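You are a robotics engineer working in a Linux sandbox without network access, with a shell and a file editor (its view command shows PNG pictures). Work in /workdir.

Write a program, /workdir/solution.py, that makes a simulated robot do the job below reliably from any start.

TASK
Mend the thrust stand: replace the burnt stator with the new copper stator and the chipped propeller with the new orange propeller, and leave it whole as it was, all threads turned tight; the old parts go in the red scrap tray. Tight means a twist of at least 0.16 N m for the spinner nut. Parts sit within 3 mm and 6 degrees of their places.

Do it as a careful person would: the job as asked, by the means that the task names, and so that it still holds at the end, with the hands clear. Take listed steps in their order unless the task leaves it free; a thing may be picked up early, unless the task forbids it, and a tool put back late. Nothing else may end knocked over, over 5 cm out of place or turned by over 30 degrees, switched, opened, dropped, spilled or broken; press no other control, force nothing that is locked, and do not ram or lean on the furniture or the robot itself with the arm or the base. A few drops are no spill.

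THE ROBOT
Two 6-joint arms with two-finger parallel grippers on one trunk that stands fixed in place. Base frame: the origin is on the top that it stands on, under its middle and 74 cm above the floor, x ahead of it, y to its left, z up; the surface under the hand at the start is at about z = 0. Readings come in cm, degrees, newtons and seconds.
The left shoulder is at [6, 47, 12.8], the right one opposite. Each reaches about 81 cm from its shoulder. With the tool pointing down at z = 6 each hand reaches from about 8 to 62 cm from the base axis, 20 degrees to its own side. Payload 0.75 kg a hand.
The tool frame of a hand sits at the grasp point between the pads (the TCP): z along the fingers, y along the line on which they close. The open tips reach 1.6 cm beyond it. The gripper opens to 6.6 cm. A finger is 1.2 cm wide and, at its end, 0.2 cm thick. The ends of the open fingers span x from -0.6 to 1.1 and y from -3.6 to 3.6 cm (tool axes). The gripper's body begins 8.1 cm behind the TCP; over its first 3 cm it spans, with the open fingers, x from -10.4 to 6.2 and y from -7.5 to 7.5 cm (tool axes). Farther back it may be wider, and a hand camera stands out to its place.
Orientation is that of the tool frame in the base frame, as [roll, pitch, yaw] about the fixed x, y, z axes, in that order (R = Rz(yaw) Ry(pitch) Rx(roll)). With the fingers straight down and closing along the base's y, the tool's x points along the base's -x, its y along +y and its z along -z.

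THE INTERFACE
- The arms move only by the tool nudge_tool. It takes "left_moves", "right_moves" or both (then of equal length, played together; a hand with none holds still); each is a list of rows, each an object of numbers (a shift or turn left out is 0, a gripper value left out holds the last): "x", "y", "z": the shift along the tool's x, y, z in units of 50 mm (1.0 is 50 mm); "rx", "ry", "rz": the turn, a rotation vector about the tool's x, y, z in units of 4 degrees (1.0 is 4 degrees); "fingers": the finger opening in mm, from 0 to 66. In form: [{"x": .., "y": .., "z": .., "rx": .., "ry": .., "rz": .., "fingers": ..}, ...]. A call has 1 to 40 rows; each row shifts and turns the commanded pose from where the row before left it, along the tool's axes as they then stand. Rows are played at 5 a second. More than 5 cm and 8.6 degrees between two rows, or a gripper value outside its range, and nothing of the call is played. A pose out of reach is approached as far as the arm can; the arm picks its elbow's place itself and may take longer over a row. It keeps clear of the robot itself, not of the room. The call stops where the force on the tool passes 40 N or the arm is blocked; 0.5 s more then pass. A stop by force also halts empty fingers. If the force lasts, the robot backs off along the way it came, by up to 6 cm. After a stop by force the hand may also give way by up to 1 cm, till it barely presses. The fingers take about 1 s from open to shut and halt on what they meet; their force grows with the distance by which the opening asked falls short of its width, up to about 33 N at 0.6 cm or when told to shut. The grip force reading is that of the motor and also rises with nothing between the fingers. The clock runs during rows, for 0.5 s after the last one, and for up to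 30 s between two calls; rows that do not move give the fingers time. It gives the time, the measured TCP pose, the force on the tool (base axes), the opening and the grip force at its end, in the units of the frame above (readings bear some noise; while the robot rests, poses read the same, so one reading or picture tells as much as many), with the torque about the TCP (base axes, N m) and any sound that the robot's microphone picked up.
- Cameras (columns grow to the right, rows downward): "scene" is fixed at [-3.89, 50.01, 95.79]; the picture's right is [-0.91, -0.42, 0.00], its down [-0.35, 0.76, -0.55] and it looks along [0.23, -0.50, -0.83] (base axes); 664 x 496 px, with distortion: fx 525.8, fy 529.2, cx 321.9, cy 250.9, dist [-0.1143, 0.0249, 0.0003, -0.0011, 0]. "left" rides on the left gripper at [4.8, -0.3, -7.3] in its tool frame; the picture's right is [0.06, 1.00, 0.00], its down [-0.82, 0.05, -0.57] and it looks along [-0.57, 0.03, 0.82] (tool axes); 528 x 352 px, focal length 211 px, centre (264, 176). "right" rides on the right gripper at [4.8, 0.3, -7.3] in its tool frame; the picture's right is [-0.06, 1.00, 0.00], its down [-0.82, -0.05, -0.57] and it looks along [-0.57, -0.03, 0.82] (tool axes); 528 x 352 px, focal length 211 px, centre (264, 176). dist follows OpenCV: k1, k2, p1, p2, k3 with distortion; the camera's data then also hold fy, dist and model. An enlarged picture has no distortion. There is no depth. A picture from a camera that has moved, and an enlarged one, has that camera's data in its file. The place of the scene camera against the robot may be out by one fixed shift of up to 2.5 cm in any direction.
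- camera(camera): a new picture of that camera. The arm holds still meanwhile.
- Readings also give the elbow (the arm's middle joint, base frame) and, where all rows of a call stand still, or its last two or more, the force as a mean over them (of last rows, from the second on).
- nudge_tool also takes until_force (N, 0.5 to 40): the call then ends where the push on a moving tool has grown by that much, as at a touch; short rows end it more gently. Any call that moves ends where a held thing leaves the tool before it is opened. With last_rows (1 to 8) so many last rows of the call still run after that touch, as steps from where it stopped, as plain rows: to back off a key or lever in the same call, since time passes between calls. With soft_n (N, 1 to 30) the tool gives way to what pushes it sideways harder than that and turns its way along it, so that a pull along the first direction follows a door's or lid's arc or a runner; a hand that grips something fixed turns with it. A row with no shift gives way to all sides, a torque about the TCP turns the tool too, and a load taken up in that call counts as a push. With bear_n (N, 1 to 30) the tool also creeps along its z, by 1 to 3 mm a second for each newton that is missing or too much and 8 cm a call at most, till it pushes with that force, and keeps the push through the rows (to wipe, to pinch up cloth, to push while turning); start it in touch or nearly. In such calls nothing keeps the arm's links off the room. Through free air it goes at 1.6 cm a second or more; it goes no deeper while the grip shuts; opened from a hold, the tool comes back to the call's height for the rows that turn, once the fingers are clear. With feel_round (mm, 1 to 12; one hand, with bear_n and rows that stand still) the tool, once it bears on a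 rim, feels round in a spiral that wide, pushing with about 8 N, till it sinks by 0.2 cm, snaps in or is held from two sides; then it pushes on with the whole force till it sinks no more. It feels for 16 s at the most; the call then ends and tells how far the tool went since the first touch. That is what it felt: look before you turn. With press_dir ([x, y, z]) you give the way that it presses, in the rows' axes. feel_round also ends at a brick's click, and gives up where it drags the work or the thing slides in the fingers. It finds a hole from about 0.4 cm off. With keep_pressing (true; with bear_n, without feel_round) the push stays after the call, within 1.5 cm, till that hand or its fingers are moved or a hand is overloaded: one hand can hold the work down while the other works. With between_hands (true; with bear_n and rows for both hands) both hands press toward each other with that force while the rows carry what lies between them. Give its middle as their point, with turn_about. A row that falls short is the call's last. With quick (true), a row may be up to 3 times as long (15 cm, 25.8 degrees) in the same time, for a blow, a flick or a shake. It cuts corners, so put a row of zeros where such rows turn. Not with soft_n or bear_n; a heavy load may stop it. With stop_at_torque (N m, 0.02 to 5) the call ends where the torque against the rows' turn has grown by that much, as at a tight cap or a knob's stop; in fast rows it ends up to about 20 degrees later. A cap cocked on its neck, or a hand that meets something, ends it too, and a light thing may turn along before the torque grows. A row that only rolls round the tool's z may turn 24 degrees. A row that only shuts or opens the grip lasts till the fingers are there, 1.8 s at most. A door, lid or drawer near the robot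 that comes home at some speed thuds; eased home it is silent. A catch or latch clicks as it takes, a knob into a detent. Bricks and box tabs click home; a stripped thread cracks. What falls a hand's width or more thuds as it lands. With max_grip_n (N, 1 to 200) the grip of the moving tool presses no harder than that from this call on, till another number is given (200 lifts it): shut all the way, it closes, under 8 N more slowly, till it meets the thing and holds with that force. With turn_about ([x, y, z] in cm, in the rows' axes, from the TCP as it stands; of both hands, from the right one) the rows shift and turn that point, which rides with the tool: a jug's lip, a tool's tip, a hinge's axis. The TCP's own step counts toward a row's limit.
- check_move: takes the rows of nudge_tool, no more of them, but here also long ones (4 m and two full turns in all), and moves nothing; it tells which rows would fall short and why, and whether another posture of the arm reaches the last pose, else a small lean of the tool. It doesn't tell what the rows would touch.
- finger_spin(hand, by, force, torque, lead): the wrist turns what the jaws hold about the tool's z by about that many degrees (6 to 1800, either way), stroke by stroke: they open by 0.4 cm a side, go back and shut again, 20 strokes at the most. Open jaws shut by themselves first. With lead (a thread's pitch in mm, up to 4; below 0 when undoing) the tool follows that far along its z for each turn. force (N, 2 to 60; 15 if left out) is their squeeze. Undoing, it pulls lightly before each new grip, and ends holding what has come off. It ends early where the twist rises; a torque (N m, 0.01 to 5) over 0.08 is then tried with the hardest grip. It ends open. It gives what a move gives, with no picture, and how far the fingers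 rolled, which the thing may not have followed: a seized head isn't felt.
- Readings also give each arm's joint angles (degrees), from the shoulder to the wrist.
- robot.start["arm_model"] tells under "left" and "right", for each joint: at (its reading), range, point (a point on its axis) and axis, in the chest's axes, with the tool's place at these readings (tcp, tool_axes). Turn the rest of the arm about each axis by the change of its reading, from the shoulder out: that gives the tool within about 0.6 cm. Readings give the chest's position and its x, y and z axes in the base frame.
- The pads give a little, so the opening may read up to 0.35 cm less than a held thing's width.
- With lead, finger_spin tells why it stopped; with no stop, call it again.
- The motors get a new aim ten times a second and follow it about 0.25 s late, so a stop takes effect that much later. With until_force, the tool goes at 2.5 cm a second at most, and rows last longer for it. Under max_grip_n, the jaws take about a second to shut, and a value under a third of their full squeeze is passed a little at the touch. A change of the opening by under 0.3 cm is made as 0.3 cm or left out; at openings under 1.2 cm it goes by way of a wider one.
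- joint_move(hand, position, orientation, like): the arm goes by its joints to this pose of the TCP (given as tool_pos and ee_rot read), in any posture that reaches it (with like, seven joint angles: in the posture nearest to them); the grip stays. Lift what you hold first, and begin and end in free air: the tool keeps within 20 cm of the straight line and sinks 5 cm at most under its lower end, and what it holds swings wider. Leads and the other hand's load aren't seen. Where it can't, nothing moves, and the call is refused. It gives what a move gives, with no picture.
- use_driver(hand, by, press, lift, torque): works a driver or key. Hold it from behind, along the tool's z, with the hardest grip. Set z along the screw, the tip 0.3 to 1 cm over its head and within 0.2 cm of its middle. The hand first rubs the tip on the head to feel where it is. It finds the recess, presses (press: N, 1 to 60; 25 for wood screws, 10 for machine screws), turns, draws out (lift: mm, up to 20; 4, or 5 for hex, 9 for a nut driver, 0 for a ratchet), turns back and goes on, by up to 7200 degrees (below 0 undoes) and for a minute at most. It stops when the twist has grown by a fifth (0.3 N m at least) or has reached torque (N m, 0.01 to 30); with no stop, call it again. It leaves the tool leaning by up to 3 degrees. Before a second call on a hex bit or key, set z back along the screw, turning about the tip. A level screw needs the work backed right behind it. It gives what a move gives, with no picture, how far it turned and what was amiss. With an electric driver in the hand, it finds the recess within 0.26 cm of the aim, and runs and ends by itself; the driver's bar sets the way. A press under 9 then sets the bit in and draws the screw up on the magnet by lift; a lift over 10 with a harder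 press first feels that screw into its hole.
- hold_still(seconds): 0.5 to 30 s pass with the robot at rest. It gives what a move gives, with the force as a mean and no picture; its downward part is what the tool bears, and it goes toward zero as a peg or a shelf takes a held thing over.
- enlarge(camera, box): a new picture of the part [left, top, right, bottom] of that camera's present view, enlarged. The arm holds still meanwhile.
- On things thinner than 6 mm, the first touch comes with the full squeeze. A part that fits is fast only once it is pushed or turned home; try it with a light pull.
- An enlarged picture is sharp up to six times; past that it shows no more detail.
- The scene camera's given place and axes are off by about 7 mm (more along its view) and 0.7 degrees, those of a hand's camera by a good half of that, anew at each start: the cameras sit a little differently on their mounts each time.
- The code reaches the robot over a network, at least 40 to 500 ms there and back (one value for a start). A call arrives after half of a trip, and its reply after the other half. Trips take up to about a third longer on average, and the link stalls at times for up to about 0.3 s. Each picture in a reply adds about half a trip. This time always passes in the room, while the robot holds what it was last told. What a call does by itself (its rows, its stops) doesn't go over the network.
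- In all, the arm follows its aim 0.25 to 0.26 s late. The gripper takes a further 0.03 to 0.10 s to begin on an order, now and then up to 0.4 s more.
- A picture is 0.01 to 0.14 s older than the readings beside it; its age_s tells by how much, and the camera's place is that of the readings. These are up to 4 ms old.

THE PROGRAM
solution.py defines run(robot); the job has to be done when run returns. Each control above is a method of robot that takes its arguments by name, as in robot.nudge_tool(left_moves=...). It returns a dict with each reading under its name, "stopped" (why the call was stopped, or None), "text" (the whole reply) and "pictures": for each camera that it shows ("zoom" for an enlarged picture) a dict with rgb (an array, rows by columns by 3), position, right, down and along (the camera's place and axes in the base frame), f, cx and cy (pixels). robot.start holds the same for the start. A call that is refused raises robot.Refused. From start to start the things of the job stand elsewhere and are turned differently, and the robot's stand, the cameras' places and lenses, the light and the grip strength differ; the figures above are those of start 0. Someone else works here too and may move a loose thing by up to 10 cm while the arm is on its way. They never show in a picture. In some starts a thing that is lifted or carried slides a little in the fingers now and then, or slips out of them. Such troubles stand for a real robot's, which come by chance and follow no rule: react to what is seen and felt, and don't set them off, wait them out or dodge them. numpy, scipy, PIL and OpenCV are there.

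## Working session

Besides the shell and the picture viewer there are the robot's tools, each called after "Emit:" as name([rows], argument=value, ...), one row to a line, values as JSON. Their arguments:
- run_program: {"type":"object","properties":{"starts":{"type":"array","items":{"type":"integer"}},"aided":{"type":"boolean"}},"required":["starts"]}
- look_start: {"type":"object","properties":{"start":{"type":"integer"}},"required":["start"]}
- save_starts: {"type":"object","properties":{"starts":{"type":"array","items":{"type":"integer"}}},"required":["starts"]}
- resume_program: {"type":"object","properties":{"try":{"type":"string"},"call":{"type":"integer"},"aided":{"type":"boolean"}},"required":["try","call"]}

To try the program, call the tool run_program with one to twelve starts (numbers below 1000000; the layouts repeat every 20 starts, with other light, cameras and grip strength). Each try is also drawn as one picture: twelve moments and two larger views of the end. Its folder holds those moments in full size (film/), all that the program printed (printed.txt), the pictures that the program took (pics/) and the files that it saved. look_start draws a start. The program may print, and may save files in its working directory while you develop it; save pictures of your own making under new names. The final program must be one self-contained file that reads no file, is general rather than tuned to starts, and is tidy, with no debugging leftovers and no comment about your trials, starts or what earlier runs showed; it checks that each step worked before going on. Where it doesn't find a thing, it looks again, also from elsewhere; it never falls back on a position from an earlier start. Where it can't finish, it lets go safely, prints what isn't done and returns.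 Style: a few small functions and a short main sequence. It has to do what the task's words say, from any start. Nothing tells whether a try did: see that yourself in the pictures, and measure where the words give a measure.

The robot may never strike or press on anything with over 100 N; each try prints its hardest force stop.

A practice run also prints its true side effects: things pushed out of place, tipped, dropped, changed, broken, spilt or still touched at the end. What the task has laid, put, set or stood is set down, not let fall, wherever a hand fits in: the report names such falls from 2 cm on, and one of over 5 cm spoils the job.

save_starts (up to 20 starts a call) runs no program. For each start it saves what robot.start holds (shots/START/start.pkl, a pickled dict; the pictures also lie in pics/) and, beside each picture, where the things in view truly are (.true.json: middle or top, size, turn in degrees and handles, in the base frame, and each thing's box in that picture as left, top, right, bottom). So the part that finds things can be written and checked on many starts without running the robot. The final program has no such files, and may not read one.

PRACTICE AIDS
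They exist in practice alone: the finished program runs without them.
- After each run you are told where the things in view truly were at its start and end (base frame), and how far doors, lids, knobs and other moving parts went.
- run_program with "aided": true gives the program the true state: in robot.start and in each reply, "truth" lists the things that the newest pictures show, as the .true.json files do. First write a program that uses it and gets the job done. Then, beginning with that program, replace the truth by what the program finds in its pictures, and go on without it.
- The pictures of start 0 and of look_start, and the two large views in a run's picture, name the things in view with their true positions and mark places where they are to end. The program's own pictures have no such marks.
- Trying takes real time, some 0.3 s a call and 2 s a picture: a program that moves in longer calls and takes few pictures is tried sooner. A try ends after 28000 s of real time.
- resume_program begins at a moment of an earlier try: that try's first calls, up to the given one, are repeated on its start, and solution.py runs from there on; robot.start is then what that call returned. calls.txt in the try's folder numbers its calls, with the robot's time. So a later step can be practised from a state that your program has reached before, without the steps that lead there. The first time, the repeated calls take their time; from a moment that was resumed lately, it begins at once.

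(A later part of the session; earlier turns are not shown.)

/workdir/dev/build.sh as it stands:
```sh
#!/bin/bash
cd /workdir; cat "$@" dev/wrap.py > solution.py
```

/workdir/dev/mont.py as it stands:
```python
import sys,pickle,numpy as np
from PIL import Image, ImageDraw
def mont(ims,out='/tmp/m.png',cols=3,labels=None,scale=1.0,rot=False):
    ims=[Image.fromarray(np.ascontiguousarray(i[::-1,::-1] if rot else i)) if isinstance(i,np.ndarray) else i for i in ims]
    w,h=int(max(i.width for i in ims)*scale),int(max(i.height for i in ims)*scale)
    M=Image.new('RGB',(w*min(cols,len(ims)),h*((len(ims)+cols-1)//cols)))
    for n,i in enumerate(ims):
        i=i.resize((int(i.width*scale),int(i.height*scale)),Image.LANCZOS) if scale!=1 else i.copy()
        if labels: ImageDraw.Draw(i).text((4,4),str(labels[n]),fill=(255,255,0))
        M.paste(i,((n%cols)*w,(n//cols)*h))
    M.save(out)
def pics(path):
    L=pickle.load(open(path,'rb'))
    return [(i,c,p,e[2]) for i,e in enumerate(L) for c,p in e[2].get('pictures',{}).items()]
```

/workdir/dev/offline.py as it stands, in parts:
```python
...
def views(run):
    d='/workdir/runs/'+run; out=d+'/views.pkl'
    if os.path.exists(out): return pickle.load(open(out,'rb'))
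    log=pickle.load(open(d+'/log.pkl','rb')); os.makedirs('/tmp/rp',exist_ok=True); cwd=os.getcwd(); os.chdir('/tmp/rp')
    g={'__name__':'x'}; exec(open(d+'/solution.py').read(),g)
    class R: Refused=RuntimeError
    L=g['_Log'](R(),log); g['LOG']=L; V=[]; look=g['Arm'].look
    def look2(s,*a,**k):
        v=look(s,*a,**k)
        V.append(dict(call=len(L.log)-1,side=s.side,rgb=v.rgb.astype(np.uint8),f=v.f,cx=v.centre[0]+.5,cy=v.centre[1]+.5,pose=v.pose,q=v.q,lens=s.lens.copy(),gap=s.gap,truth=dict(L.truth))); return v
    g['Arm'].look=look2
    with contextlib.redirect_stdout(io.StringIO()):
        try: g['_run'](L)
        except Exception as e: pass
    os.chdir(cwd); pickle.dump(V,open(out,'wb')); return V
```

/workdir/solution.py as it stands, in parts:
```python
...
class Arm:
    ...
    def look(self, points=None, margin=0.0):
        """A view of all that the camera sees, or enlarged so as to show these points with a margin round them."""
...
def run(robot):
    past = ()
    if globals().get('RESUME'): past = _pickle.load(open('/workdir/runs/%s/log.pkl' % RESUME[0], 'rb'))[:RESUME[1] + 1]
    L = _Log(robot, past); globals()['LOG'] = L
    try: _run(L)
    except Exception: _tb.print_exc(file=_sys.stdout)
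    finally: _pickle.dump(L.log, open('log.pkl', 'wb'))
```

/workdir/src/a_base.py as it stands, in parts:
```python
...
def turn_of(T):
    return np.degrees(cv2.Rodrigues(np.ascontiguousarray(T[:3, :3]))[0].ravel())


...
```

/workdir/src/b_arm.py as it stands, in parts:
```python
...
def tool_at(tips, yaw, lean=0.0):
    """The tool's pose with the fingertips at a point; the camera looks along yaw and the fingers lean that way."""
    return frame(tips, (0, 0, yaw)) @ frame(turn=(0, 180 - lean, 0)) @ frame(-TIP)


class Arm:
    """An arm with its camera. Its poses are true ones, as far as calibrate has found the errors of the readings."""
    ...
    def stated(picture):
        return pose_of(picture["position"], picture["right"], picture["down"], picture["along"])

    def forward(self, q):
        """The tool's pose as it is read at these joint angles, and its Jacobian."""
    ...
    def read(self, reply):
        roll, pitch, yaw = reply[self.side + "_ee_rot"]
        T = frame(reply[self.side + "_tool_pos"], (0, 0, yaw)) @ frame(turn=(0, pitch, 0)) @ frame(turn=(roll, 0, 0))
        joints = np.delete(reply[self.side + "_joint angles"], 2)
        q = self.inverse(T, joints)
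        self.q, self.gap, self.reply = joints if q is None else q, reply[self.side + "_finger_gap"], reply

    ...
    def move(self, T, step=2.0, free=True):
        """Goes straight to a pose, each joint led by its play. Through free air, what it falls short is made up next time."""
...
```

```bash
cd /workdir; cat > dev/exp3.py <<'E'


OUT=open('out.txt','w')
def run(robot):
    L,R=Arm(robot,'left'),Arm(robot,'right')
    L.move(tool_at((32,38,26),0))
    T=tool_at((30,-8,21),60); R.move(T); R.move(T)
    def rep(tag,rows,n,**k):
        P=[]
        for i in range(n):
            R.read(robot.nudge_tool(right_moves=rows,**k)); P.append(np.r_[R.forward(R.q)[0][:3,3],R.q])
        P=np.array(P); print(tag,'std',P[1:].std(0),file=OUT); print(P-P.mean(0),file=OUT,flush=True)
    rep('still',[{}],8)
    rep('still3',[{},{},{}],8)
    rep('fingers',[{'fingers':50},{'fingers':40}],8)
    rep('tiny',[{'z':0.001}],8)
    rep('updown',[{'z':-0.1}]*3+[{'z':0.1}]*3,10)
    rep('updown slow',[{'z':-0.1}]*3+[{'z':0.02}]*15,10)
    rep('updown still',[{'z':-0.1}]*3+[{'z':0.1}]*3+[{}]*4,10)
    rep('diag',[{'z':-0.1,'x':.1,'y':.1,'rx':.3,'ry':.3}]*3+[{'z':0.1,'x':-.1,'y':-.1,'rx':-.3,'ry':-.3}]*3,6)
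    rep('down',[{'z':0.02}],30)
    rep('side',[{'y':0.01}],30)
    rep('fwd',[{'x':0.01}],30)
E
dev/build.sh src/a_base.py src/b_arm.py dev/exp3.py
```

```text
(no output)
```

Emit:
run_program(starts=[0], aided=true)

```text
start 0: the program ran to its end; ended at 243 s after 161 calls; force stops 0; side effects: none; picture: runs/011_start0/film.png
truly, at the start (base frame, cm): new copper stator middle [15.0, -18.6, 1.2], turned 33.0 degrees; motor bell middle [30.0, -8.0, 8.5], turned -90.0 degrees; knurled drive hub middle [30.0, -8.0, 10.7], turned -90.0 degrees; new orange propeller middle [32.9, -29.7, 0.6], turned -126.0 degrees; red prop washer middle [30.0, -8.0, 12.8], turned -90.0 degrees; spinner nut middle [30.0, -8.0, 14.9], turned -90.0 degrees; burnt stator middle [30.0, -8.0, 7.8], turned -90.0 degrees; chipped propeller middle [30.0, -8.0, 11.9], turned -90.0 degrees; red scrap tray top [38.4, 26.3, 0.4], turned -89.0 degrees; red scrap tray middle [38.4, 26.3, 1.5], turned -89.0 degrees; thrust stand leaflet middle [60.5, -1.8, 13.3], turned -87.0 degrees
truly, at the end (base frame, cm): new copper stator middle [15.0, -18.6, 1.2], turned 33.0 degrees; motor bell middle [30.0, -8.0, 8.5], turned -90.0 degrees; knurled drive hub middle [30.0, -8.0, 10.7], turned -90.0 degrees; new orange propeller middle [32.9, -29.7, 0.6], turned -126.0 degrees; red prop washer middle [30.0, -8.0, 12.8], turned -90.0 degrees; spinner nut middle [30.0, -8.0, 14.9], turned -90.0 degrees; burnt stator middle [30.0, -8.0, 7.8], turned -90.0 degrees; chipped propeller middle [30.0, -8.0, 11.9], turned -90.0 degrees; red scrap tray top [38.4, 26.3, 0.4], turned -89.0 degrees; red scrap tray middle [38.4, 26.3, 1.5], turned -89.0 degrees; thrust stand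 leaflet middle [60.5, -1.8, 13.3], turned -87.0 degrees
```

```bash
cd /workdir; cat runs/011_start0/out.txt
```

```text
still std [ 0.00  0.02  0.02  0.01  0.08  0.10  0.00  0.07  0.01]
[[ 0.01  0.04 -0.02  0.02  0.13 -0.16 -0.00  0.08  0.02]
 [ 0.01  0.03 -0.02  0.02  0.11 -0.13 -0.00  0.07  0.02]
 [ 0.01  0.01 -0.01  0.00  0.07 -0.09 -0.00  0.06  0.00]
 [-0.00  0.00 -0.00  0.01  0.04 -0.06 -0.00  0.07  0.01]
 [-0.00 -0.01  0.01 -0.00 -0.06  0.08  0.00 -0.07 -0.00]
 [-0.00 -0.02  0.01 -0.01 -0.08  0.11  0.00 -0.08 -0.01]
 [-0.00 -0.03  0.02 -0.01 -0.10  0.12  0.00 -0.07 -0.01]
 [-0.00 -0.04  0.03 -0.02 -0.11  0.12  0.00 -0.06 -0.02]]
still3 std [ 0.01  0.02  0.03  0.01  0.06  0.05  0.00  0.05  0.01]
[[-0.00  0.03 -0.05  0.02  0.11 -0.06 -0.00  0.03 -0.06]
 [-0.00  0.02 -0.04  0.02  0.09 -0.05 -0.00  0.04  0.03]
 [-0.00  0.01 -0.02  0.01  0.07 -0.07 -0.00  0.07  0.02]
 [-0.00  0.00 -0.00  0.00 -0.02  0.04  0.00 -0.04  0.02]
 [-0.00 -0.01  0.01 -0.00 -0.04  0.05  0.00 -0.03  0.01]
 [-0.00 -0.02  0.03 -0.01 -0.05  0.03  0.00 -0.00  0.00]
 [-0.00 -0.03  0.05 -0.02 -0.07  0.02  0.00  0.03 -0.00]
 [ 0.02 -0.01  0.05 -0.03 -0.09  0.04  0.00 -0.08 -0.01]]
fingers std [ 0.06  0.03  0.02  0.02  0.04  0.07  0.11  0.16  0.04]
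[[ 0.06 -0.01  0.00  0.01  0.03 -0.05 -0.19 -0.02  0.02]
 [ 0.06  0.02 -0.03 -0.01 -0.00  0.05 -0.08 -0.19  0.01]
 [ 0.05  0.03  0.02  0.00  0.02 -0.08 -0.08 -0.08  0.03]
 [ 0.05  0.03 -0.04  0.00  0.00  0.06 -0.08 -0.21  0.03]
 [-0.02 -0.02 -0.01 -0.04 -0.00  0.02  0.11  0.05 -0.09]
 [-0.11 -0.01  0.01  0.02 -0.09  0.11  0.21  0.05 -0.01]
 [-0.02 -0.06  0.01 -0.02  0.00 -0.03  0.01  0.19  0.02]
 [-0.08 -0.01  0.02  0.03  0.03 -0.09  0.11  0.23 -0.01]]
tiny std [ 0.01  0.01  0.04  0.01  0.04  0.08  0.00  0.05  0.01]
[[-0.03 -0.02 -0.09  0.02  0.04  0.11 -0.01  0.04  0.02]
 [-0.02 -0.02 -0.06  0.00 -0.02  0.14 -0.00 -0.04  0.00]
 [-0.01  0.01 -0.03  0.01  0.06 -0.04 -0.00  0.07  0.01]
 [-0.01  0.02  0.00  0.02  0.01 -0.02  0.00 -0.00  0.02]
 [ 0.00  0.01  0.02  0.01  0.03 -0.09  0.00  0.04  0.01]
 [ 0.01 -0.01  0.03 -0.02 -0.08  0.06  0.00 -0.09 -0.02]
 [ 0.02  0.00  0.05 -0.02 -0.04 -0.04  0.00 -0.03 -0.02]
 [ 0.02  0.02  0.07 -0.02 -0.01 -0.12  0.00  0.02 -0.02]]
updown std [ 0.01  0.03  0.10  0.02  0.02  0.19  0.03  0.10  0.05]
[[-0.01  0.00  0.00 -0.02  0.05 -0.07  0.08  0.09  0.06]
 [-0.01 -0.02 -0.16 -0.03  0.03  0.26  0.07 -0.13  0.05]
 [-0.00  0.02  0.17  0.03 -0.01 -0.31 -0.02  0.18  0.10]
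 [ 0.01  0.02  0.05  0.01  0.02 -0.13 -0.02  0.07 -0.02]
 [ 0.01  0.02 -0.02  0.01 -0.00  0.04 -0.02 -0.08 -0.02]
 [ 0.01  0.01  0.04  0.00 -0.00 -0.08 -0.02  0.04 -0.03]
 [-0.01 -0.03 -0.01  0.00 -0.04  0.08 -0.02  0.02 -0.03]
 [-0.00 -0.06 -0.14 -0.02 -0.03  0.32 -0.03 -0.12 -0.06]
 [ 0.01  0.01 -0.04  0.01 -0.01  0.09 -0.02 -0.12 -0.02]
 [ 0.02  0.02  0.10  0.00 -0.01 -0.18 -0.01  0.05 -0.03]]
updown slow std [ 0.01  0.01  0.05  0.02  0.03  0.13  0.00  0.08  0.02]
[[-0.00  0.01 -0.09  0.01  0.06  0.07 -0.00 -0.05  0.01]
 [ 0.02  0.01  0.05 -0.01  0.05 -0.18  0.00  0.11 -0.01]
 [-0.01  0.03  0.11  0.03 -0.01 -0.20  0.00  0.09  0.03]
 [-0.01  0.00 -0.06  0.01 -0.05  0.18  0.00 -0.16  0.01]
 [-0.01 -0.01 -0.04  0.01  0.02  0.03 -0.00  0.02  0.01]
 [-0.00 -0.01  0.01 -0.00 -0.03  0.02  0.00 -0.01 -0.00]
 [-0.00 -0.01  0.01 -0.00 -0.03  0.02  0.00 -0.01 -0.00]
 [ 0.02 -0.01  0.05 -0.02  0.01 -0.12  0.00  0.09 -0.02]
 [ 0.01 -0.02  0.00 -0.02 -0.04  0.06  0.00 -0.04 -0.02]
 [-0.00 -0.02 -0.07 -0.01  0.01  0.12 -0.00 -0.05 -0.01]]
updown still std [ 0.02  0.02  0.08  0.01  0.05  0.15  0.00  0.07  0.01]
[[ 0.01 -0.01 -0.04 -0.02 -0.04  0.14  0.00 -0.11 -0.02]
 [ 0.03  0.04  0.02 -0.01  0.02 -0.08  0.00 -0.06 -0.01]
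 [ 0.03  0.03  0.03 -0.01  0.01 -0.07  0.00 -0.05 -0.01]
 [ 0.02  0.03  0.13 -0.00  0.03 -0.30  0.00  0.16  0.00]
 [-0.00 -0.00 -0.04  0.00  0.05 -0.00 -0.00  0.04  0.00]
 [-0.03 -0.02 -0.11  0.02  0.03  0.16 -0.01 -0.00  0.02]
 [ 0.02  0.01  0.04 -0.01  0.04 -0.14  0.00  0.09 -0.01]
 [-0.02 -0.02 -0.15  0.01  0.03  0.24 -0.01 -0.08  0.01]
 [-0.02 -0.02  0.02  0.01 -0.08  0.08  0.00 -0.01  0.01]
 [-0.00 -0.00  0.08 -0.00 -0.08 -0.04  0.00  0.01  0.00]]
diag std [ 0.05  0.07  0.18  0.07  0.04  0.39  0.08  0.27  0.11]
[[ 0.01  0.06  0.19 -0.02  0.06 -0.46  0.11  0.22  0.06]
 [-0.03  0.06  0.11  0.08  0.05 -0.29  0.00  0.16  0.15]
 [-0.04  0.07  0.16  0.09 -0.01 -0.30  0.01  0.12  0.06]
 [-0.05 -0.01 -0.34  0.00 -0.08  0.77  0.10 -0.57 -0.02]
 [ 0.08 -0.09 -0.05 -0.09 -0.00  0.10 -0.10  0.02 -0.14]
 [ 0.04 -0.11 -0.08 -0.06 -0.02  0.18 -0.11  0.05 -0.11]]
down std [ 0.02  0.02  0.85  0.03  0.13  1.83  0.03  1.68  0.03]
[[-0.08 -0.03  1.35  0.10  0.24 -2.96 -0.09  2.83  0.09]
 [-0.08 -0.03  1.34  0.10  0.24 -2.93 -0.09  2.81  0.09]
 [-0.03 -0.02  1.27  0.05  0.14 -2.64 -0.08  2.42  0.04]
 [-0.02 -0.00  1.25  0.05  0.18 -2.67 -0.08  2.41  0.05]
 [-0.01  0.03  1.18  0.06  0.15 -2.49 -0.08  2.15  0.06]
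 [-0.01 -0.00  1.05 -0.00  0.14 -2.22  0.02  2.00  0.00]
 [ 0.02 -0.00  1.02 -0.04  0.09 -2.08  0.02  1.82 -0.03]
 [-0.04 -0.04  0.62  0.01  0.07 -1.29  0.01  1.34  0.01]
 [-0.02 -0.02  0.60 -0.00  0.13 -1.35  0.01  1.33  0.00]
 [ 0.01 -0.02  0.50 -0.04  0.06 -1.05  0.02  1.01 -0.03]
 [ 0.01  0.02  0.46 -0.01  0.13 -1.08  0.02  0.97 -0.01]
 [ 0.01  0.04  0.28  0.00  0.05 -0.61  0.02  0.48  0.01]
 [ 0.02  0.01  0.15 -0.03  0.06 -0.37  0.02  0.33 -0.02]
 [ 0.01  0.01  0.14 -0.02  0.04 -0.33  0.02  0.30 -0.01]
 [ 0.01 -0.00  0.01 -0.02 -0.00 -0.01  0.02  0.03 -0.02]
 [-0.01 -0.00 -0.05 -0.00 -0.04  0.16  0.02 -0.10  0.00]
 [ 0.01 -0.00 -0.14 -0.02 -0.03  0.32  0.02 -0.27 -0.02]
 [ 0.01  0.01 -0.19 -0.02 -0.02  0.40  0.02 -0.36 -0.01]
 [ 0.01  0.01 -0.33 -0.02 -0.04  0.70  0.02 -0.64 -0.02]
 [ 0.00 -0.00 -0.40 -0.01 -0.08  0.90  0.02 -0.80 -0.01]
 [ 0.02  0.04 -0.49 -0.01 -0.08  1.06  0.02 -1.07 -0.01]
 [ 0.01  0.02 -0.68 -0.01 -0.07  1.42  0.02 -1.33 -0.01]
 [ 0.01  0.05 -0.70  0.01 -0.10  1.50  0.02 -1.48  0.01]
 [ 0.02  0.02 -0.80 -0.02 -0.16  1.78  0.02 -1.70 -0.02]
 [ 0.03  0.02 -0.98 -0.03 -0.17  2.14  0.02 -2.05 -0.03]
 [ 0.02  0.01 -1.03 -0.03 -0.20  2.29  0.02 -2.17 -0.03]
 [-0.01 -0.00 -1.13 -0.00 -0.19  2.46  0.02 -2.25 -0.00]
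 [-0.01 -0.03 -1.30 -0.02 -0.18  2.77  0.01 -2.47 -0.02]
 [-0.01 -0.02 -1.42 -0.01 -0.17  2.99  0.01 -2.70 -0.02]
 [-0.01 -0.04 -1.49 -0.03 -0.22  3.19  0.01 -2.85 -0.03]]
side std [ 0.39  0.21  0.04  0.55  0.09  0.08  0.00  0.05  0.56]
[[ 0.60 -0.29 -0.01 -0.83  0.18 -0.25  0.00  0.12 -0.82]
 [ 0.59 -0.30 -0.02 -0.82  0.15 -0.19  0.00  0.09 -0.82]
 [ 0.55 -0.27 -0.02 -0.76  0.16 -0.20  0.00  0.09 -0.75]
 [ 0.54 -0.28 -0.03 -0.76  0.13 -0.14  0.00  0.06 -0.75]
 [ 0.47 -0.25 -0.04 -0.66  0.10 -0.08  0.00  0.02 -0.66]
 [ 0.45 -0.26 -0.05 -0.65  0.06  0.01  0.00 -0.02 -0.64]
 [ 0.44 -0.26 -0.06 -0.64  0.05  0.04  0.00 -0.04 -0.73]
 [ 0.32 -0.18 -0.06 -0.46  0.06  0.03  0.00 -0.04 -0.45]
 [ 0.31 -0.18 -0.05 -0.45  0.05  0.03  0.00 -0.02 -0.44]
 [ 0.27 -0.16 -0.05 -0.39  0.04  0.04  0.00 -0.03 -0.38]
 [ 0.28 -0.15 -0.03 -0.39  0.07 -0.05  0.00  0.03 -0.39]
 [ 0.21 -0.13 -0.02 -0.31  0.03 -0.00  0.00  0.02 -0.30]
 [ 0.11 -0.05 -0.02 -0.15  0.07 -0.06  0.00  0.04 -0.14]
 [ 0.10 -0.05 -0.01 -0.14  0.06 -0.06  0.00  0.05 -0.13]
 [ 0.09 -0.05 -0.01 -0.13  0.04 -0.04  0.00  0.05 -0.22]
 [-0.02  0.01 -0.02  0.03  0.03 -0.00 -0.00  0.02  0.04]
 [-0.09  0.03 -0.00  0.12 -0.09  0.14  0.00 -0.10  0.13]
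 [-0.10  0.05  0.01  0.14 -0.06  0.08  0.00 -0.07  0.15]
 [-0.23  0.13 -0.00  0.34 -0.06  0.09 -0.00 -0.09  0.34]
 [-0.23  0.13  0.01  0.34 -0.06  0.07 -0.00 -0.07  0.34]
 [-0.24  0.13  0.02  0.35 -0.07  0.07 -0.00 -0.05  0.35]
 [-0.28  0.15  0.06  0.40 -0.07 -0.00 -0.00  0.02  0.41]
 [-0.29  0.15  0.06  0.41 -0.08  0.02 -0.00  0.02  0.42]
 [-0.37  0.21  0.06  0.54 -0.06 -0.02 -0.00  0.03  0.55]
 [-0.52  0.27  0.06  0.74 -0.11  0.06 -0.00 -0.00  0.75]
 [-0.53  0.27  0.05  0.75 -0.12  0.10 -0.00 -0.03  0.76]
 [-0.54  0.27  0.05  0.76 -0.13  0.11 -0.00 -0.03  0.77]
 [-0.56  0.28  0.05  0.79 -0.14  0.12 -0.00 -0.03  0.80]
 [-0.63  0.34  0.07  0.90 -0.10  0.02 -0.01  0.02  0.91]
 [-0.63  0.35  0.09  0.91 -0.16  0.07 -0.01 -0.07  0.92]]
fwd std [ 0.21  0.34  0.19  0.02  0.76  1.38  0.00  0.47  0.03]
[[ 0.39  0.50  0.53 -0.11  0.83 -2.26  0.00  0.71 -0.02]
 [ 0.32  0.52  0.50 -0.02  0.79 -2.14  0.00  0.63  0.06]
 [ 0.30  0.50  0.47 -0.01  0.81 -2.10  0.00  0.69  0.07]
 [ 0.27  0.46  0.39 -0.00  0.77 -1.89  0.00  0.61  0.08]
 [ 0.26  0.45  0.38  0.00  0.81 -1.94  0.00  0.72 -0.01]
 [ 0.23  0.36  0.20 -0.02  0.75 -1.51  0.00  0.55 -0.04]
 [ 0.18  0.30  0.01 -0.00  0.73 -1.11  0.00  0.37 -0.02]
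 [ 0.18  0.29 -0.00 -0.01  0.71 -1.06  0.00  0.34  0.07]
 [ 0.17  0.27 -0.00 -0.01  0.66 -0.99  0.00  0.32 -0.03]
 [ 0.16  0.24 -0.05 -0.02  0.67 -0.91 -0.00  0.32 -0.04]
 [ 0.15  0.23 -0.06 -0.02  0.64 -0.84 -0.00  0.29 -0.03]
 [ 0.11  0.16 -0.10 -0.02  0.54 -0.61 -0.00  0.26 -0.03]
 [ 0.10  0.14 -0.14 -0.02  0.49 -0.46 -0.00  0.16 -0.03]
 [ 0.09  0.13 -0.12 -0.01  0.46 -0.46 -0.00  0.18 -0.03]
 [ 0.04  0.06 -0.06 -0.00  0.20 -0.18 -0.00  0.07 -0.02]
 [-0.03 -0.02 -0.13  0.02  0.05  0.18 -0.00 -0.05  0.01]
 [-0.05 -0.05 -0.17  0.03 -0.03  0.38 -0.00 -0.16  0.01]
 [-0.06 -0.06 -0.17  0.03 -0.06  0.42 -0.00 -0.18  0.01]
 [-0.06 -0.09 -0.09  0.01 -0.11  0.35 -0.00 -0.05 -0.01]
 [-0.08 -0.13 -0.13  0.01 -0.21  0.57 -0.00 -0.18 -0.01]
 [-0.11 -0.16 -0.10  0.02 -0.30  0.65 -0.00 -0.16  0.00]
 [-0.16 -0.25 -0.11  0.02 -0.52  1.00 -0.00 -0.29  0.00]
 [-0.20 -0.33 -0.11  0.01 -0.71  1.28 -0.00 -0.39 -0.00]
 [-0.22 -0.37 -0.16  0.01 -0.88  1.63 -0.00 -0.66 -0.01]
 [-0.23 -0.38 -0.15  0.01 -0.91  1.66 -0.00 -0.66 -0.00]
 [-0.28 -0.46 -0.09  0.02 -1.11  1.84 -0.00 -0.64  0.00]
 [-0.28 -0.47 -0.09  0.01 -1.13  1.87 -0.00 -0.65 -0.01]
 [-0.29 -0.49 -0.07  0.01 -1.17  1.90 -0.00 -0.64 -0.01]
 [-0.37 -0.58 -0.06  0.04 -1.35  2.14 -0.00 -0.60  0.02]
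 [-0.39 -0.64 -0.19  0.02 -1.48  2.58 -0.00 -0.91  0.01]]
```

```bash
cd /workdir; python3 - <<'E'
import sys; sys.argv=['x']
exec(open('dev/fric.py').read().split("if __name__")[0])
np.set_printoptions(precision=3)
for run in ('010_start0','010_start4','009_start5','009_start10'):
  L=pickle.load(open('runs/%s/log.pkl'%run,'rb'))
  class R: start=L[0][2]
  for side in ('left','right'):
    a=Arm(R,side); R0=a.forward(a.q)[0][:3,:3]; A=[];D=[];W=[]
    for i,(n,k,x) in enumerate(L[1:],1):
        if n=='nudge_tool': a.read(x)
        elif L[i-1][0]=='nudge_tool' and k['camera']==side:
            p=list(x['pictures'].values())[0]; T=a.stated(p)@inv(a.mount); T0=a.forward(a.q)[0]
            A.append(np.eye(3)-T[:3,:3]@R0.T); D.append((T-T0)[:3,3]); W.append(turn_of(T@inv(T0)))
    if len(A)<5: continue
    A=np.array(A);D=np.array(D);W=np.array(W)
    b=np.linalg.lstsq(np.vstack([*A,0.3*np.eye(3)]),np.r_[D.ravel(),0,0,0],rcond=None)[0]
    w=np.linalg.lstsq(np.vstack([*A,0.3*np.eye(3)]),np.r_[W.ravel(),0,0,0],rcond=None)[0]
    print(run,side,len(A),'b',b,'res',(D-A@b).std(0),(D-A@b).mean(0),'w',w,'res',(W-A@w).std(0),(W-A@w).mean(0),W.std(0))
E
```

```text
010_start0 left 33 b [ 0.009  0.008  0.106] res [ 0.024  0.033  0.054] [ 0.017 -0.009  0.044] w [-0.008 -0.037 -0.025] res [ 0.118  0.088  0.047] [-0.005  0.031 -0.003] [ 0.119  0.093  0.047]
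010_start0 right 46 b [ 0.111 -0.040  0.068] res [ 0.021  0.030  0.039] [-0.000 -0.012  0.024] w [-0.020 -0.021 -0.016] res [ 0.075  0.097  0.136] [ 0.026 -0.021 -0.062] [ 0.073  0.101  0.136]
010_start4 left 29 b [ 0.010  0.002  0.017] res [ 0.029  0.025  0.047] [ 0.018  0.017  0.004] w [ 0.078 -0.043  0.104] res [ 0.086  0.113  0.069] [ 0.002  0.061 -0.016] [ 0.099  0.117  0.071]
010_start4 right 57 b [-0.065  0.115 -0.040] res [ 0.022  0.014  0.029] [ 0.012 -0.003  0.022] w [ 0.053  0.007  0.090] res [ 0.058  0.054  0.039] [-0.009 -0.016  0.010] [ 0.066  0.056  0.038]
009_start5 right 62 b [ 0.061  0.164 -0.021] res [ 0.024  0.028  0.052] [-0.008 -0.001 -0.013] w [ 0.053 -0.057  0.096] res [ 0.053  0.065  0.133] [ 0.009 -0.007  0.014] [ 0.062  0.078  0.133]
009_start10 right 62 b [ 0.118 -0.094 -0.010] res [ 0.024  0.022  0.049] [-0.010  0.001  0.015] w [-0.016  0.017 -0.133] res [ 0.057  0.062  0.112] [ 0.021 -0.009  0.016] [ 0.063  0.064  0.112]
```

```bash
cd /workdir; python3 - <<'E'
import pickle,sys,numpy as np
sys.path.insert(0,'dev')
from mont import *
L=pickle.load(open('runs/010_start4/log.pkl','rb'))
ims=[(i,p['rgb']) for i,e in enumerate(L) for c,p in e[2].get('pictures',{}).items() if c!='scene' and (i in (4,) or 23<i<52 or i in (147,))]
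print([i for i,_ in ims])
ims=[m for m in ims if m[0] in (4,24,26,30,32,36,38,42,44,48,50,147)]
mont([m for _,m in ims],'/tmp/m.png',3,[i for i,_ in ims])
E
```

```text
[4, 24, 26, 30, 32, 36, 38, 42, 44, 48, 50, 147]
```

View /tmp/m.png

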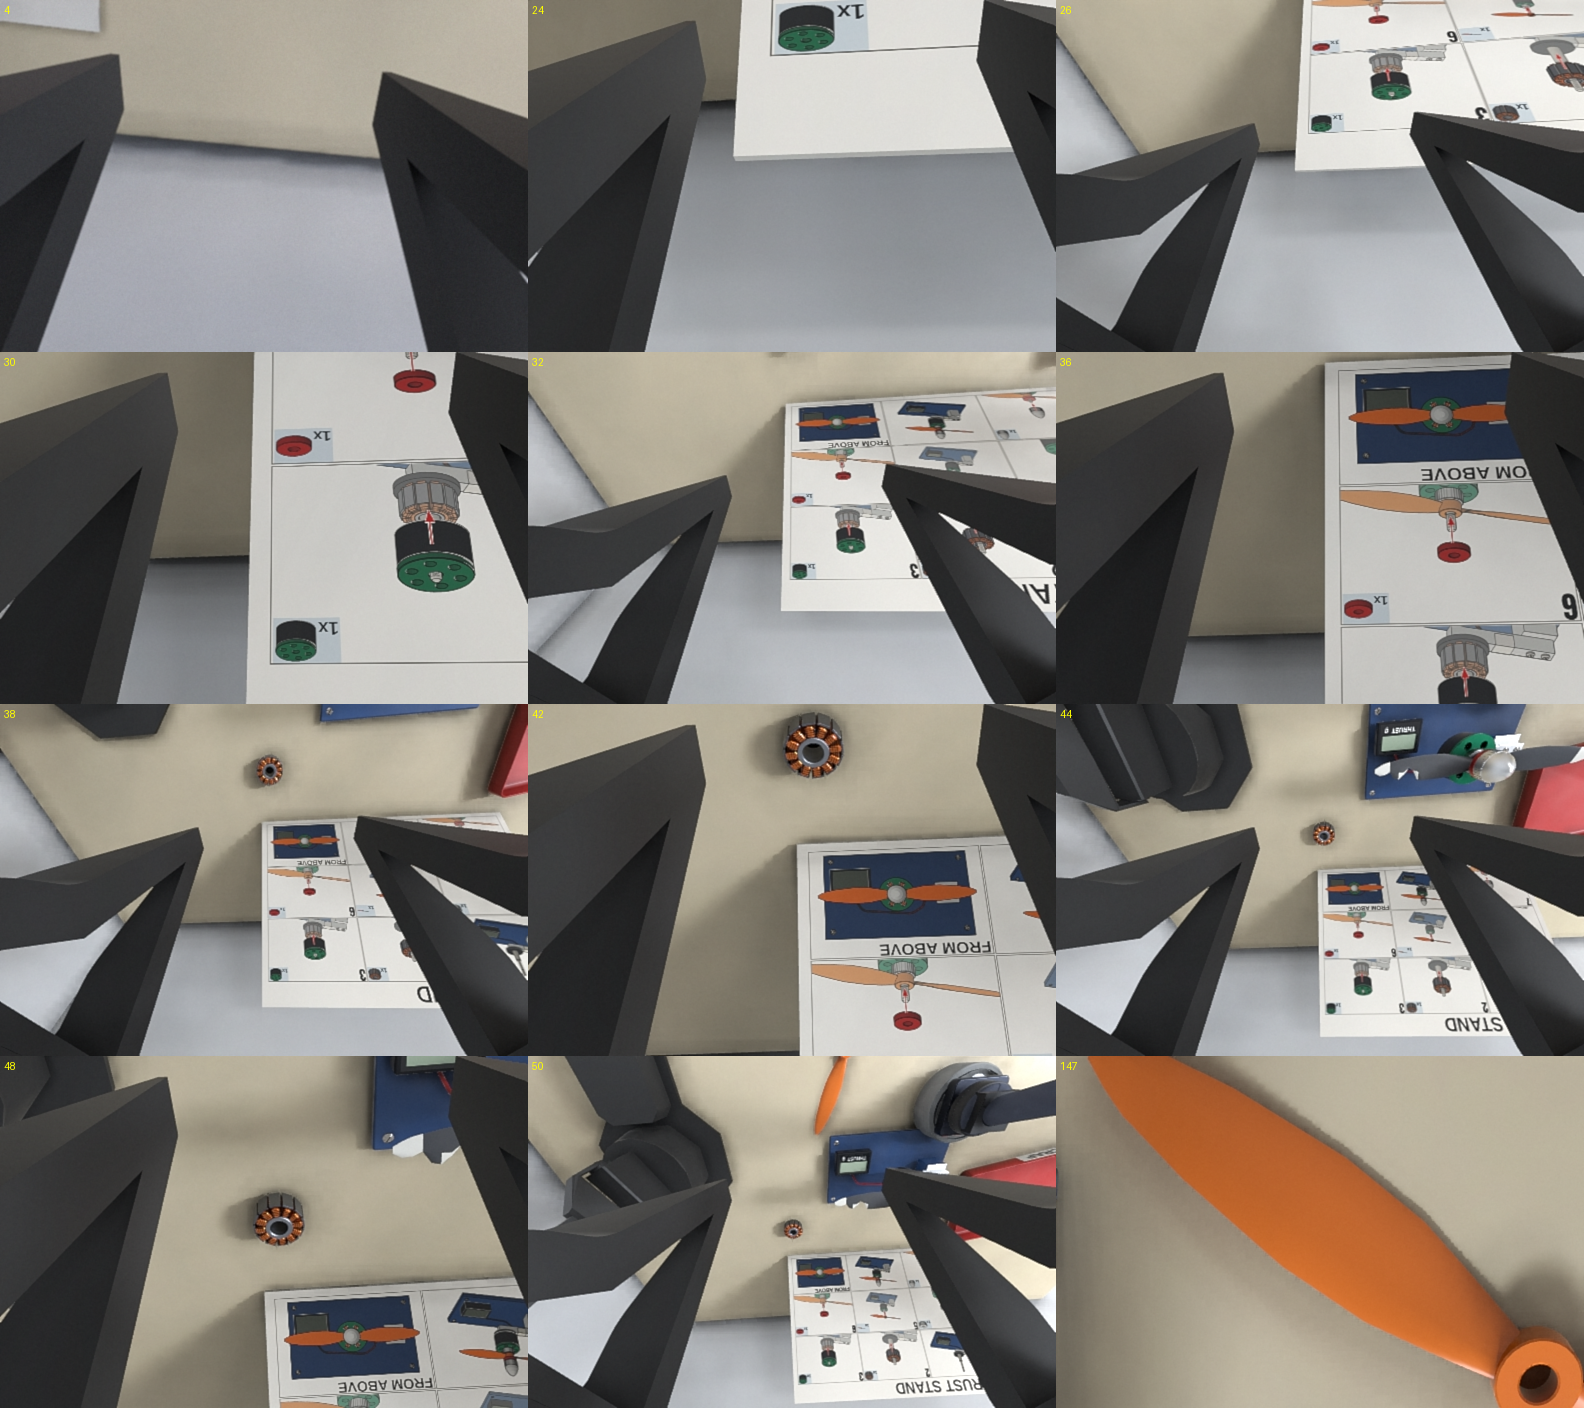

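```bash
cd /workdir; cat > dev/replay.py <<'E'
"""replay(run, upto) -> (globals, job): replays a run's own solution.py on its log; job.allviews lists the views"""
import pickle,os,sys,io,contextlib,numpy as np
class Stop(BaseException): pass
def replay(run,upto=10**9,patch=None):
    d='/workdir/runs/'+run; log=pickle.load(open(d+'/log.pkl','rb')); os.makedirs('/tmp/rp',exist_ok=True); cwd=os.getcwd(); os.chdir('/tmp/rp')
    import types; m=types.ModuleType('x'); sys.modules['x']=m; g=m.__dict__; exec(open(d+'/solution.py').read(),g)
    class R:
        Refused=RuntimeError
        def __getattr__(s,n): raise Stop()
    L=g['_Log'](R(),log[:upto+1]); g['LOG']=L; V={}; look=g['Arm'].look; J=[]
    def look2(s,*a,**k):
        v=look(s,*a,**k); v.side=s.side; v.truth=dict(L.truth); v.lens=s.lens; V[len(L.log)-1]=v; return v
    g['Arm'].look=look2; init=g['Job'].__init__
    def init2(s,*a): J.append(s); init(s,*a)
    g['Job'].__init__=init2
    if patch: patch(g)
    with contextlib.redirect_stdout(io.StringIO()):
        try: g['_run'](L)
        except (Exception,Stop) as e: pass
    os.chdir(cwd); J[0].allviews=V; return g,J[0]
E
python3 - <<'E'
import sys,time; sys.path.insert(0,'dev')
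from replay import *; from mont import *
ims=[]
for run,n in (('010_start0',101),('010_start4',143),('010_start7',74),('010_start12',40)):
    t=time.time(); g,j=replay(run,n); V=[v for i,v in j.allviews.items() if v.f<220][:10]; print(run,time.time()-t,len(V))
    b=g['mosaic'](V,g['bare'],0); im=np.dstack([b*90]*3).astype(np.uint8)
    im[g['mosaic'](V,g['blue'],.7)]+=np.uint8([0,0,160]); im[g['mosaic'](V,g['red'],2)]+=np.uint8([160,0,0]); im[g['mosaic'](V,g['orange'],1)]+=np.uint8([0,160,0])
    ims.append(im[::-1,::-1].copy()); print(g['GRID'][b].min(0),g['GRID'][b].max(0))
mont(ims,'/tmp/m.png',2,scale=2.5)
E
```

```text
010_start0 9.514101266860962 10
[-11.50 -62.00] [ 71.50  52.00]
010_start4 11.315433740615845 10
[-12.50 -62.00] [ 59.50  52.50]
010_start7 1.070204496383667 10
[ -5.50 -62.00] [ 71.50  55.50]
010_start12 0.45796942710876465 10
[-11.00 -61.00] [ 71.50  61.50]
```

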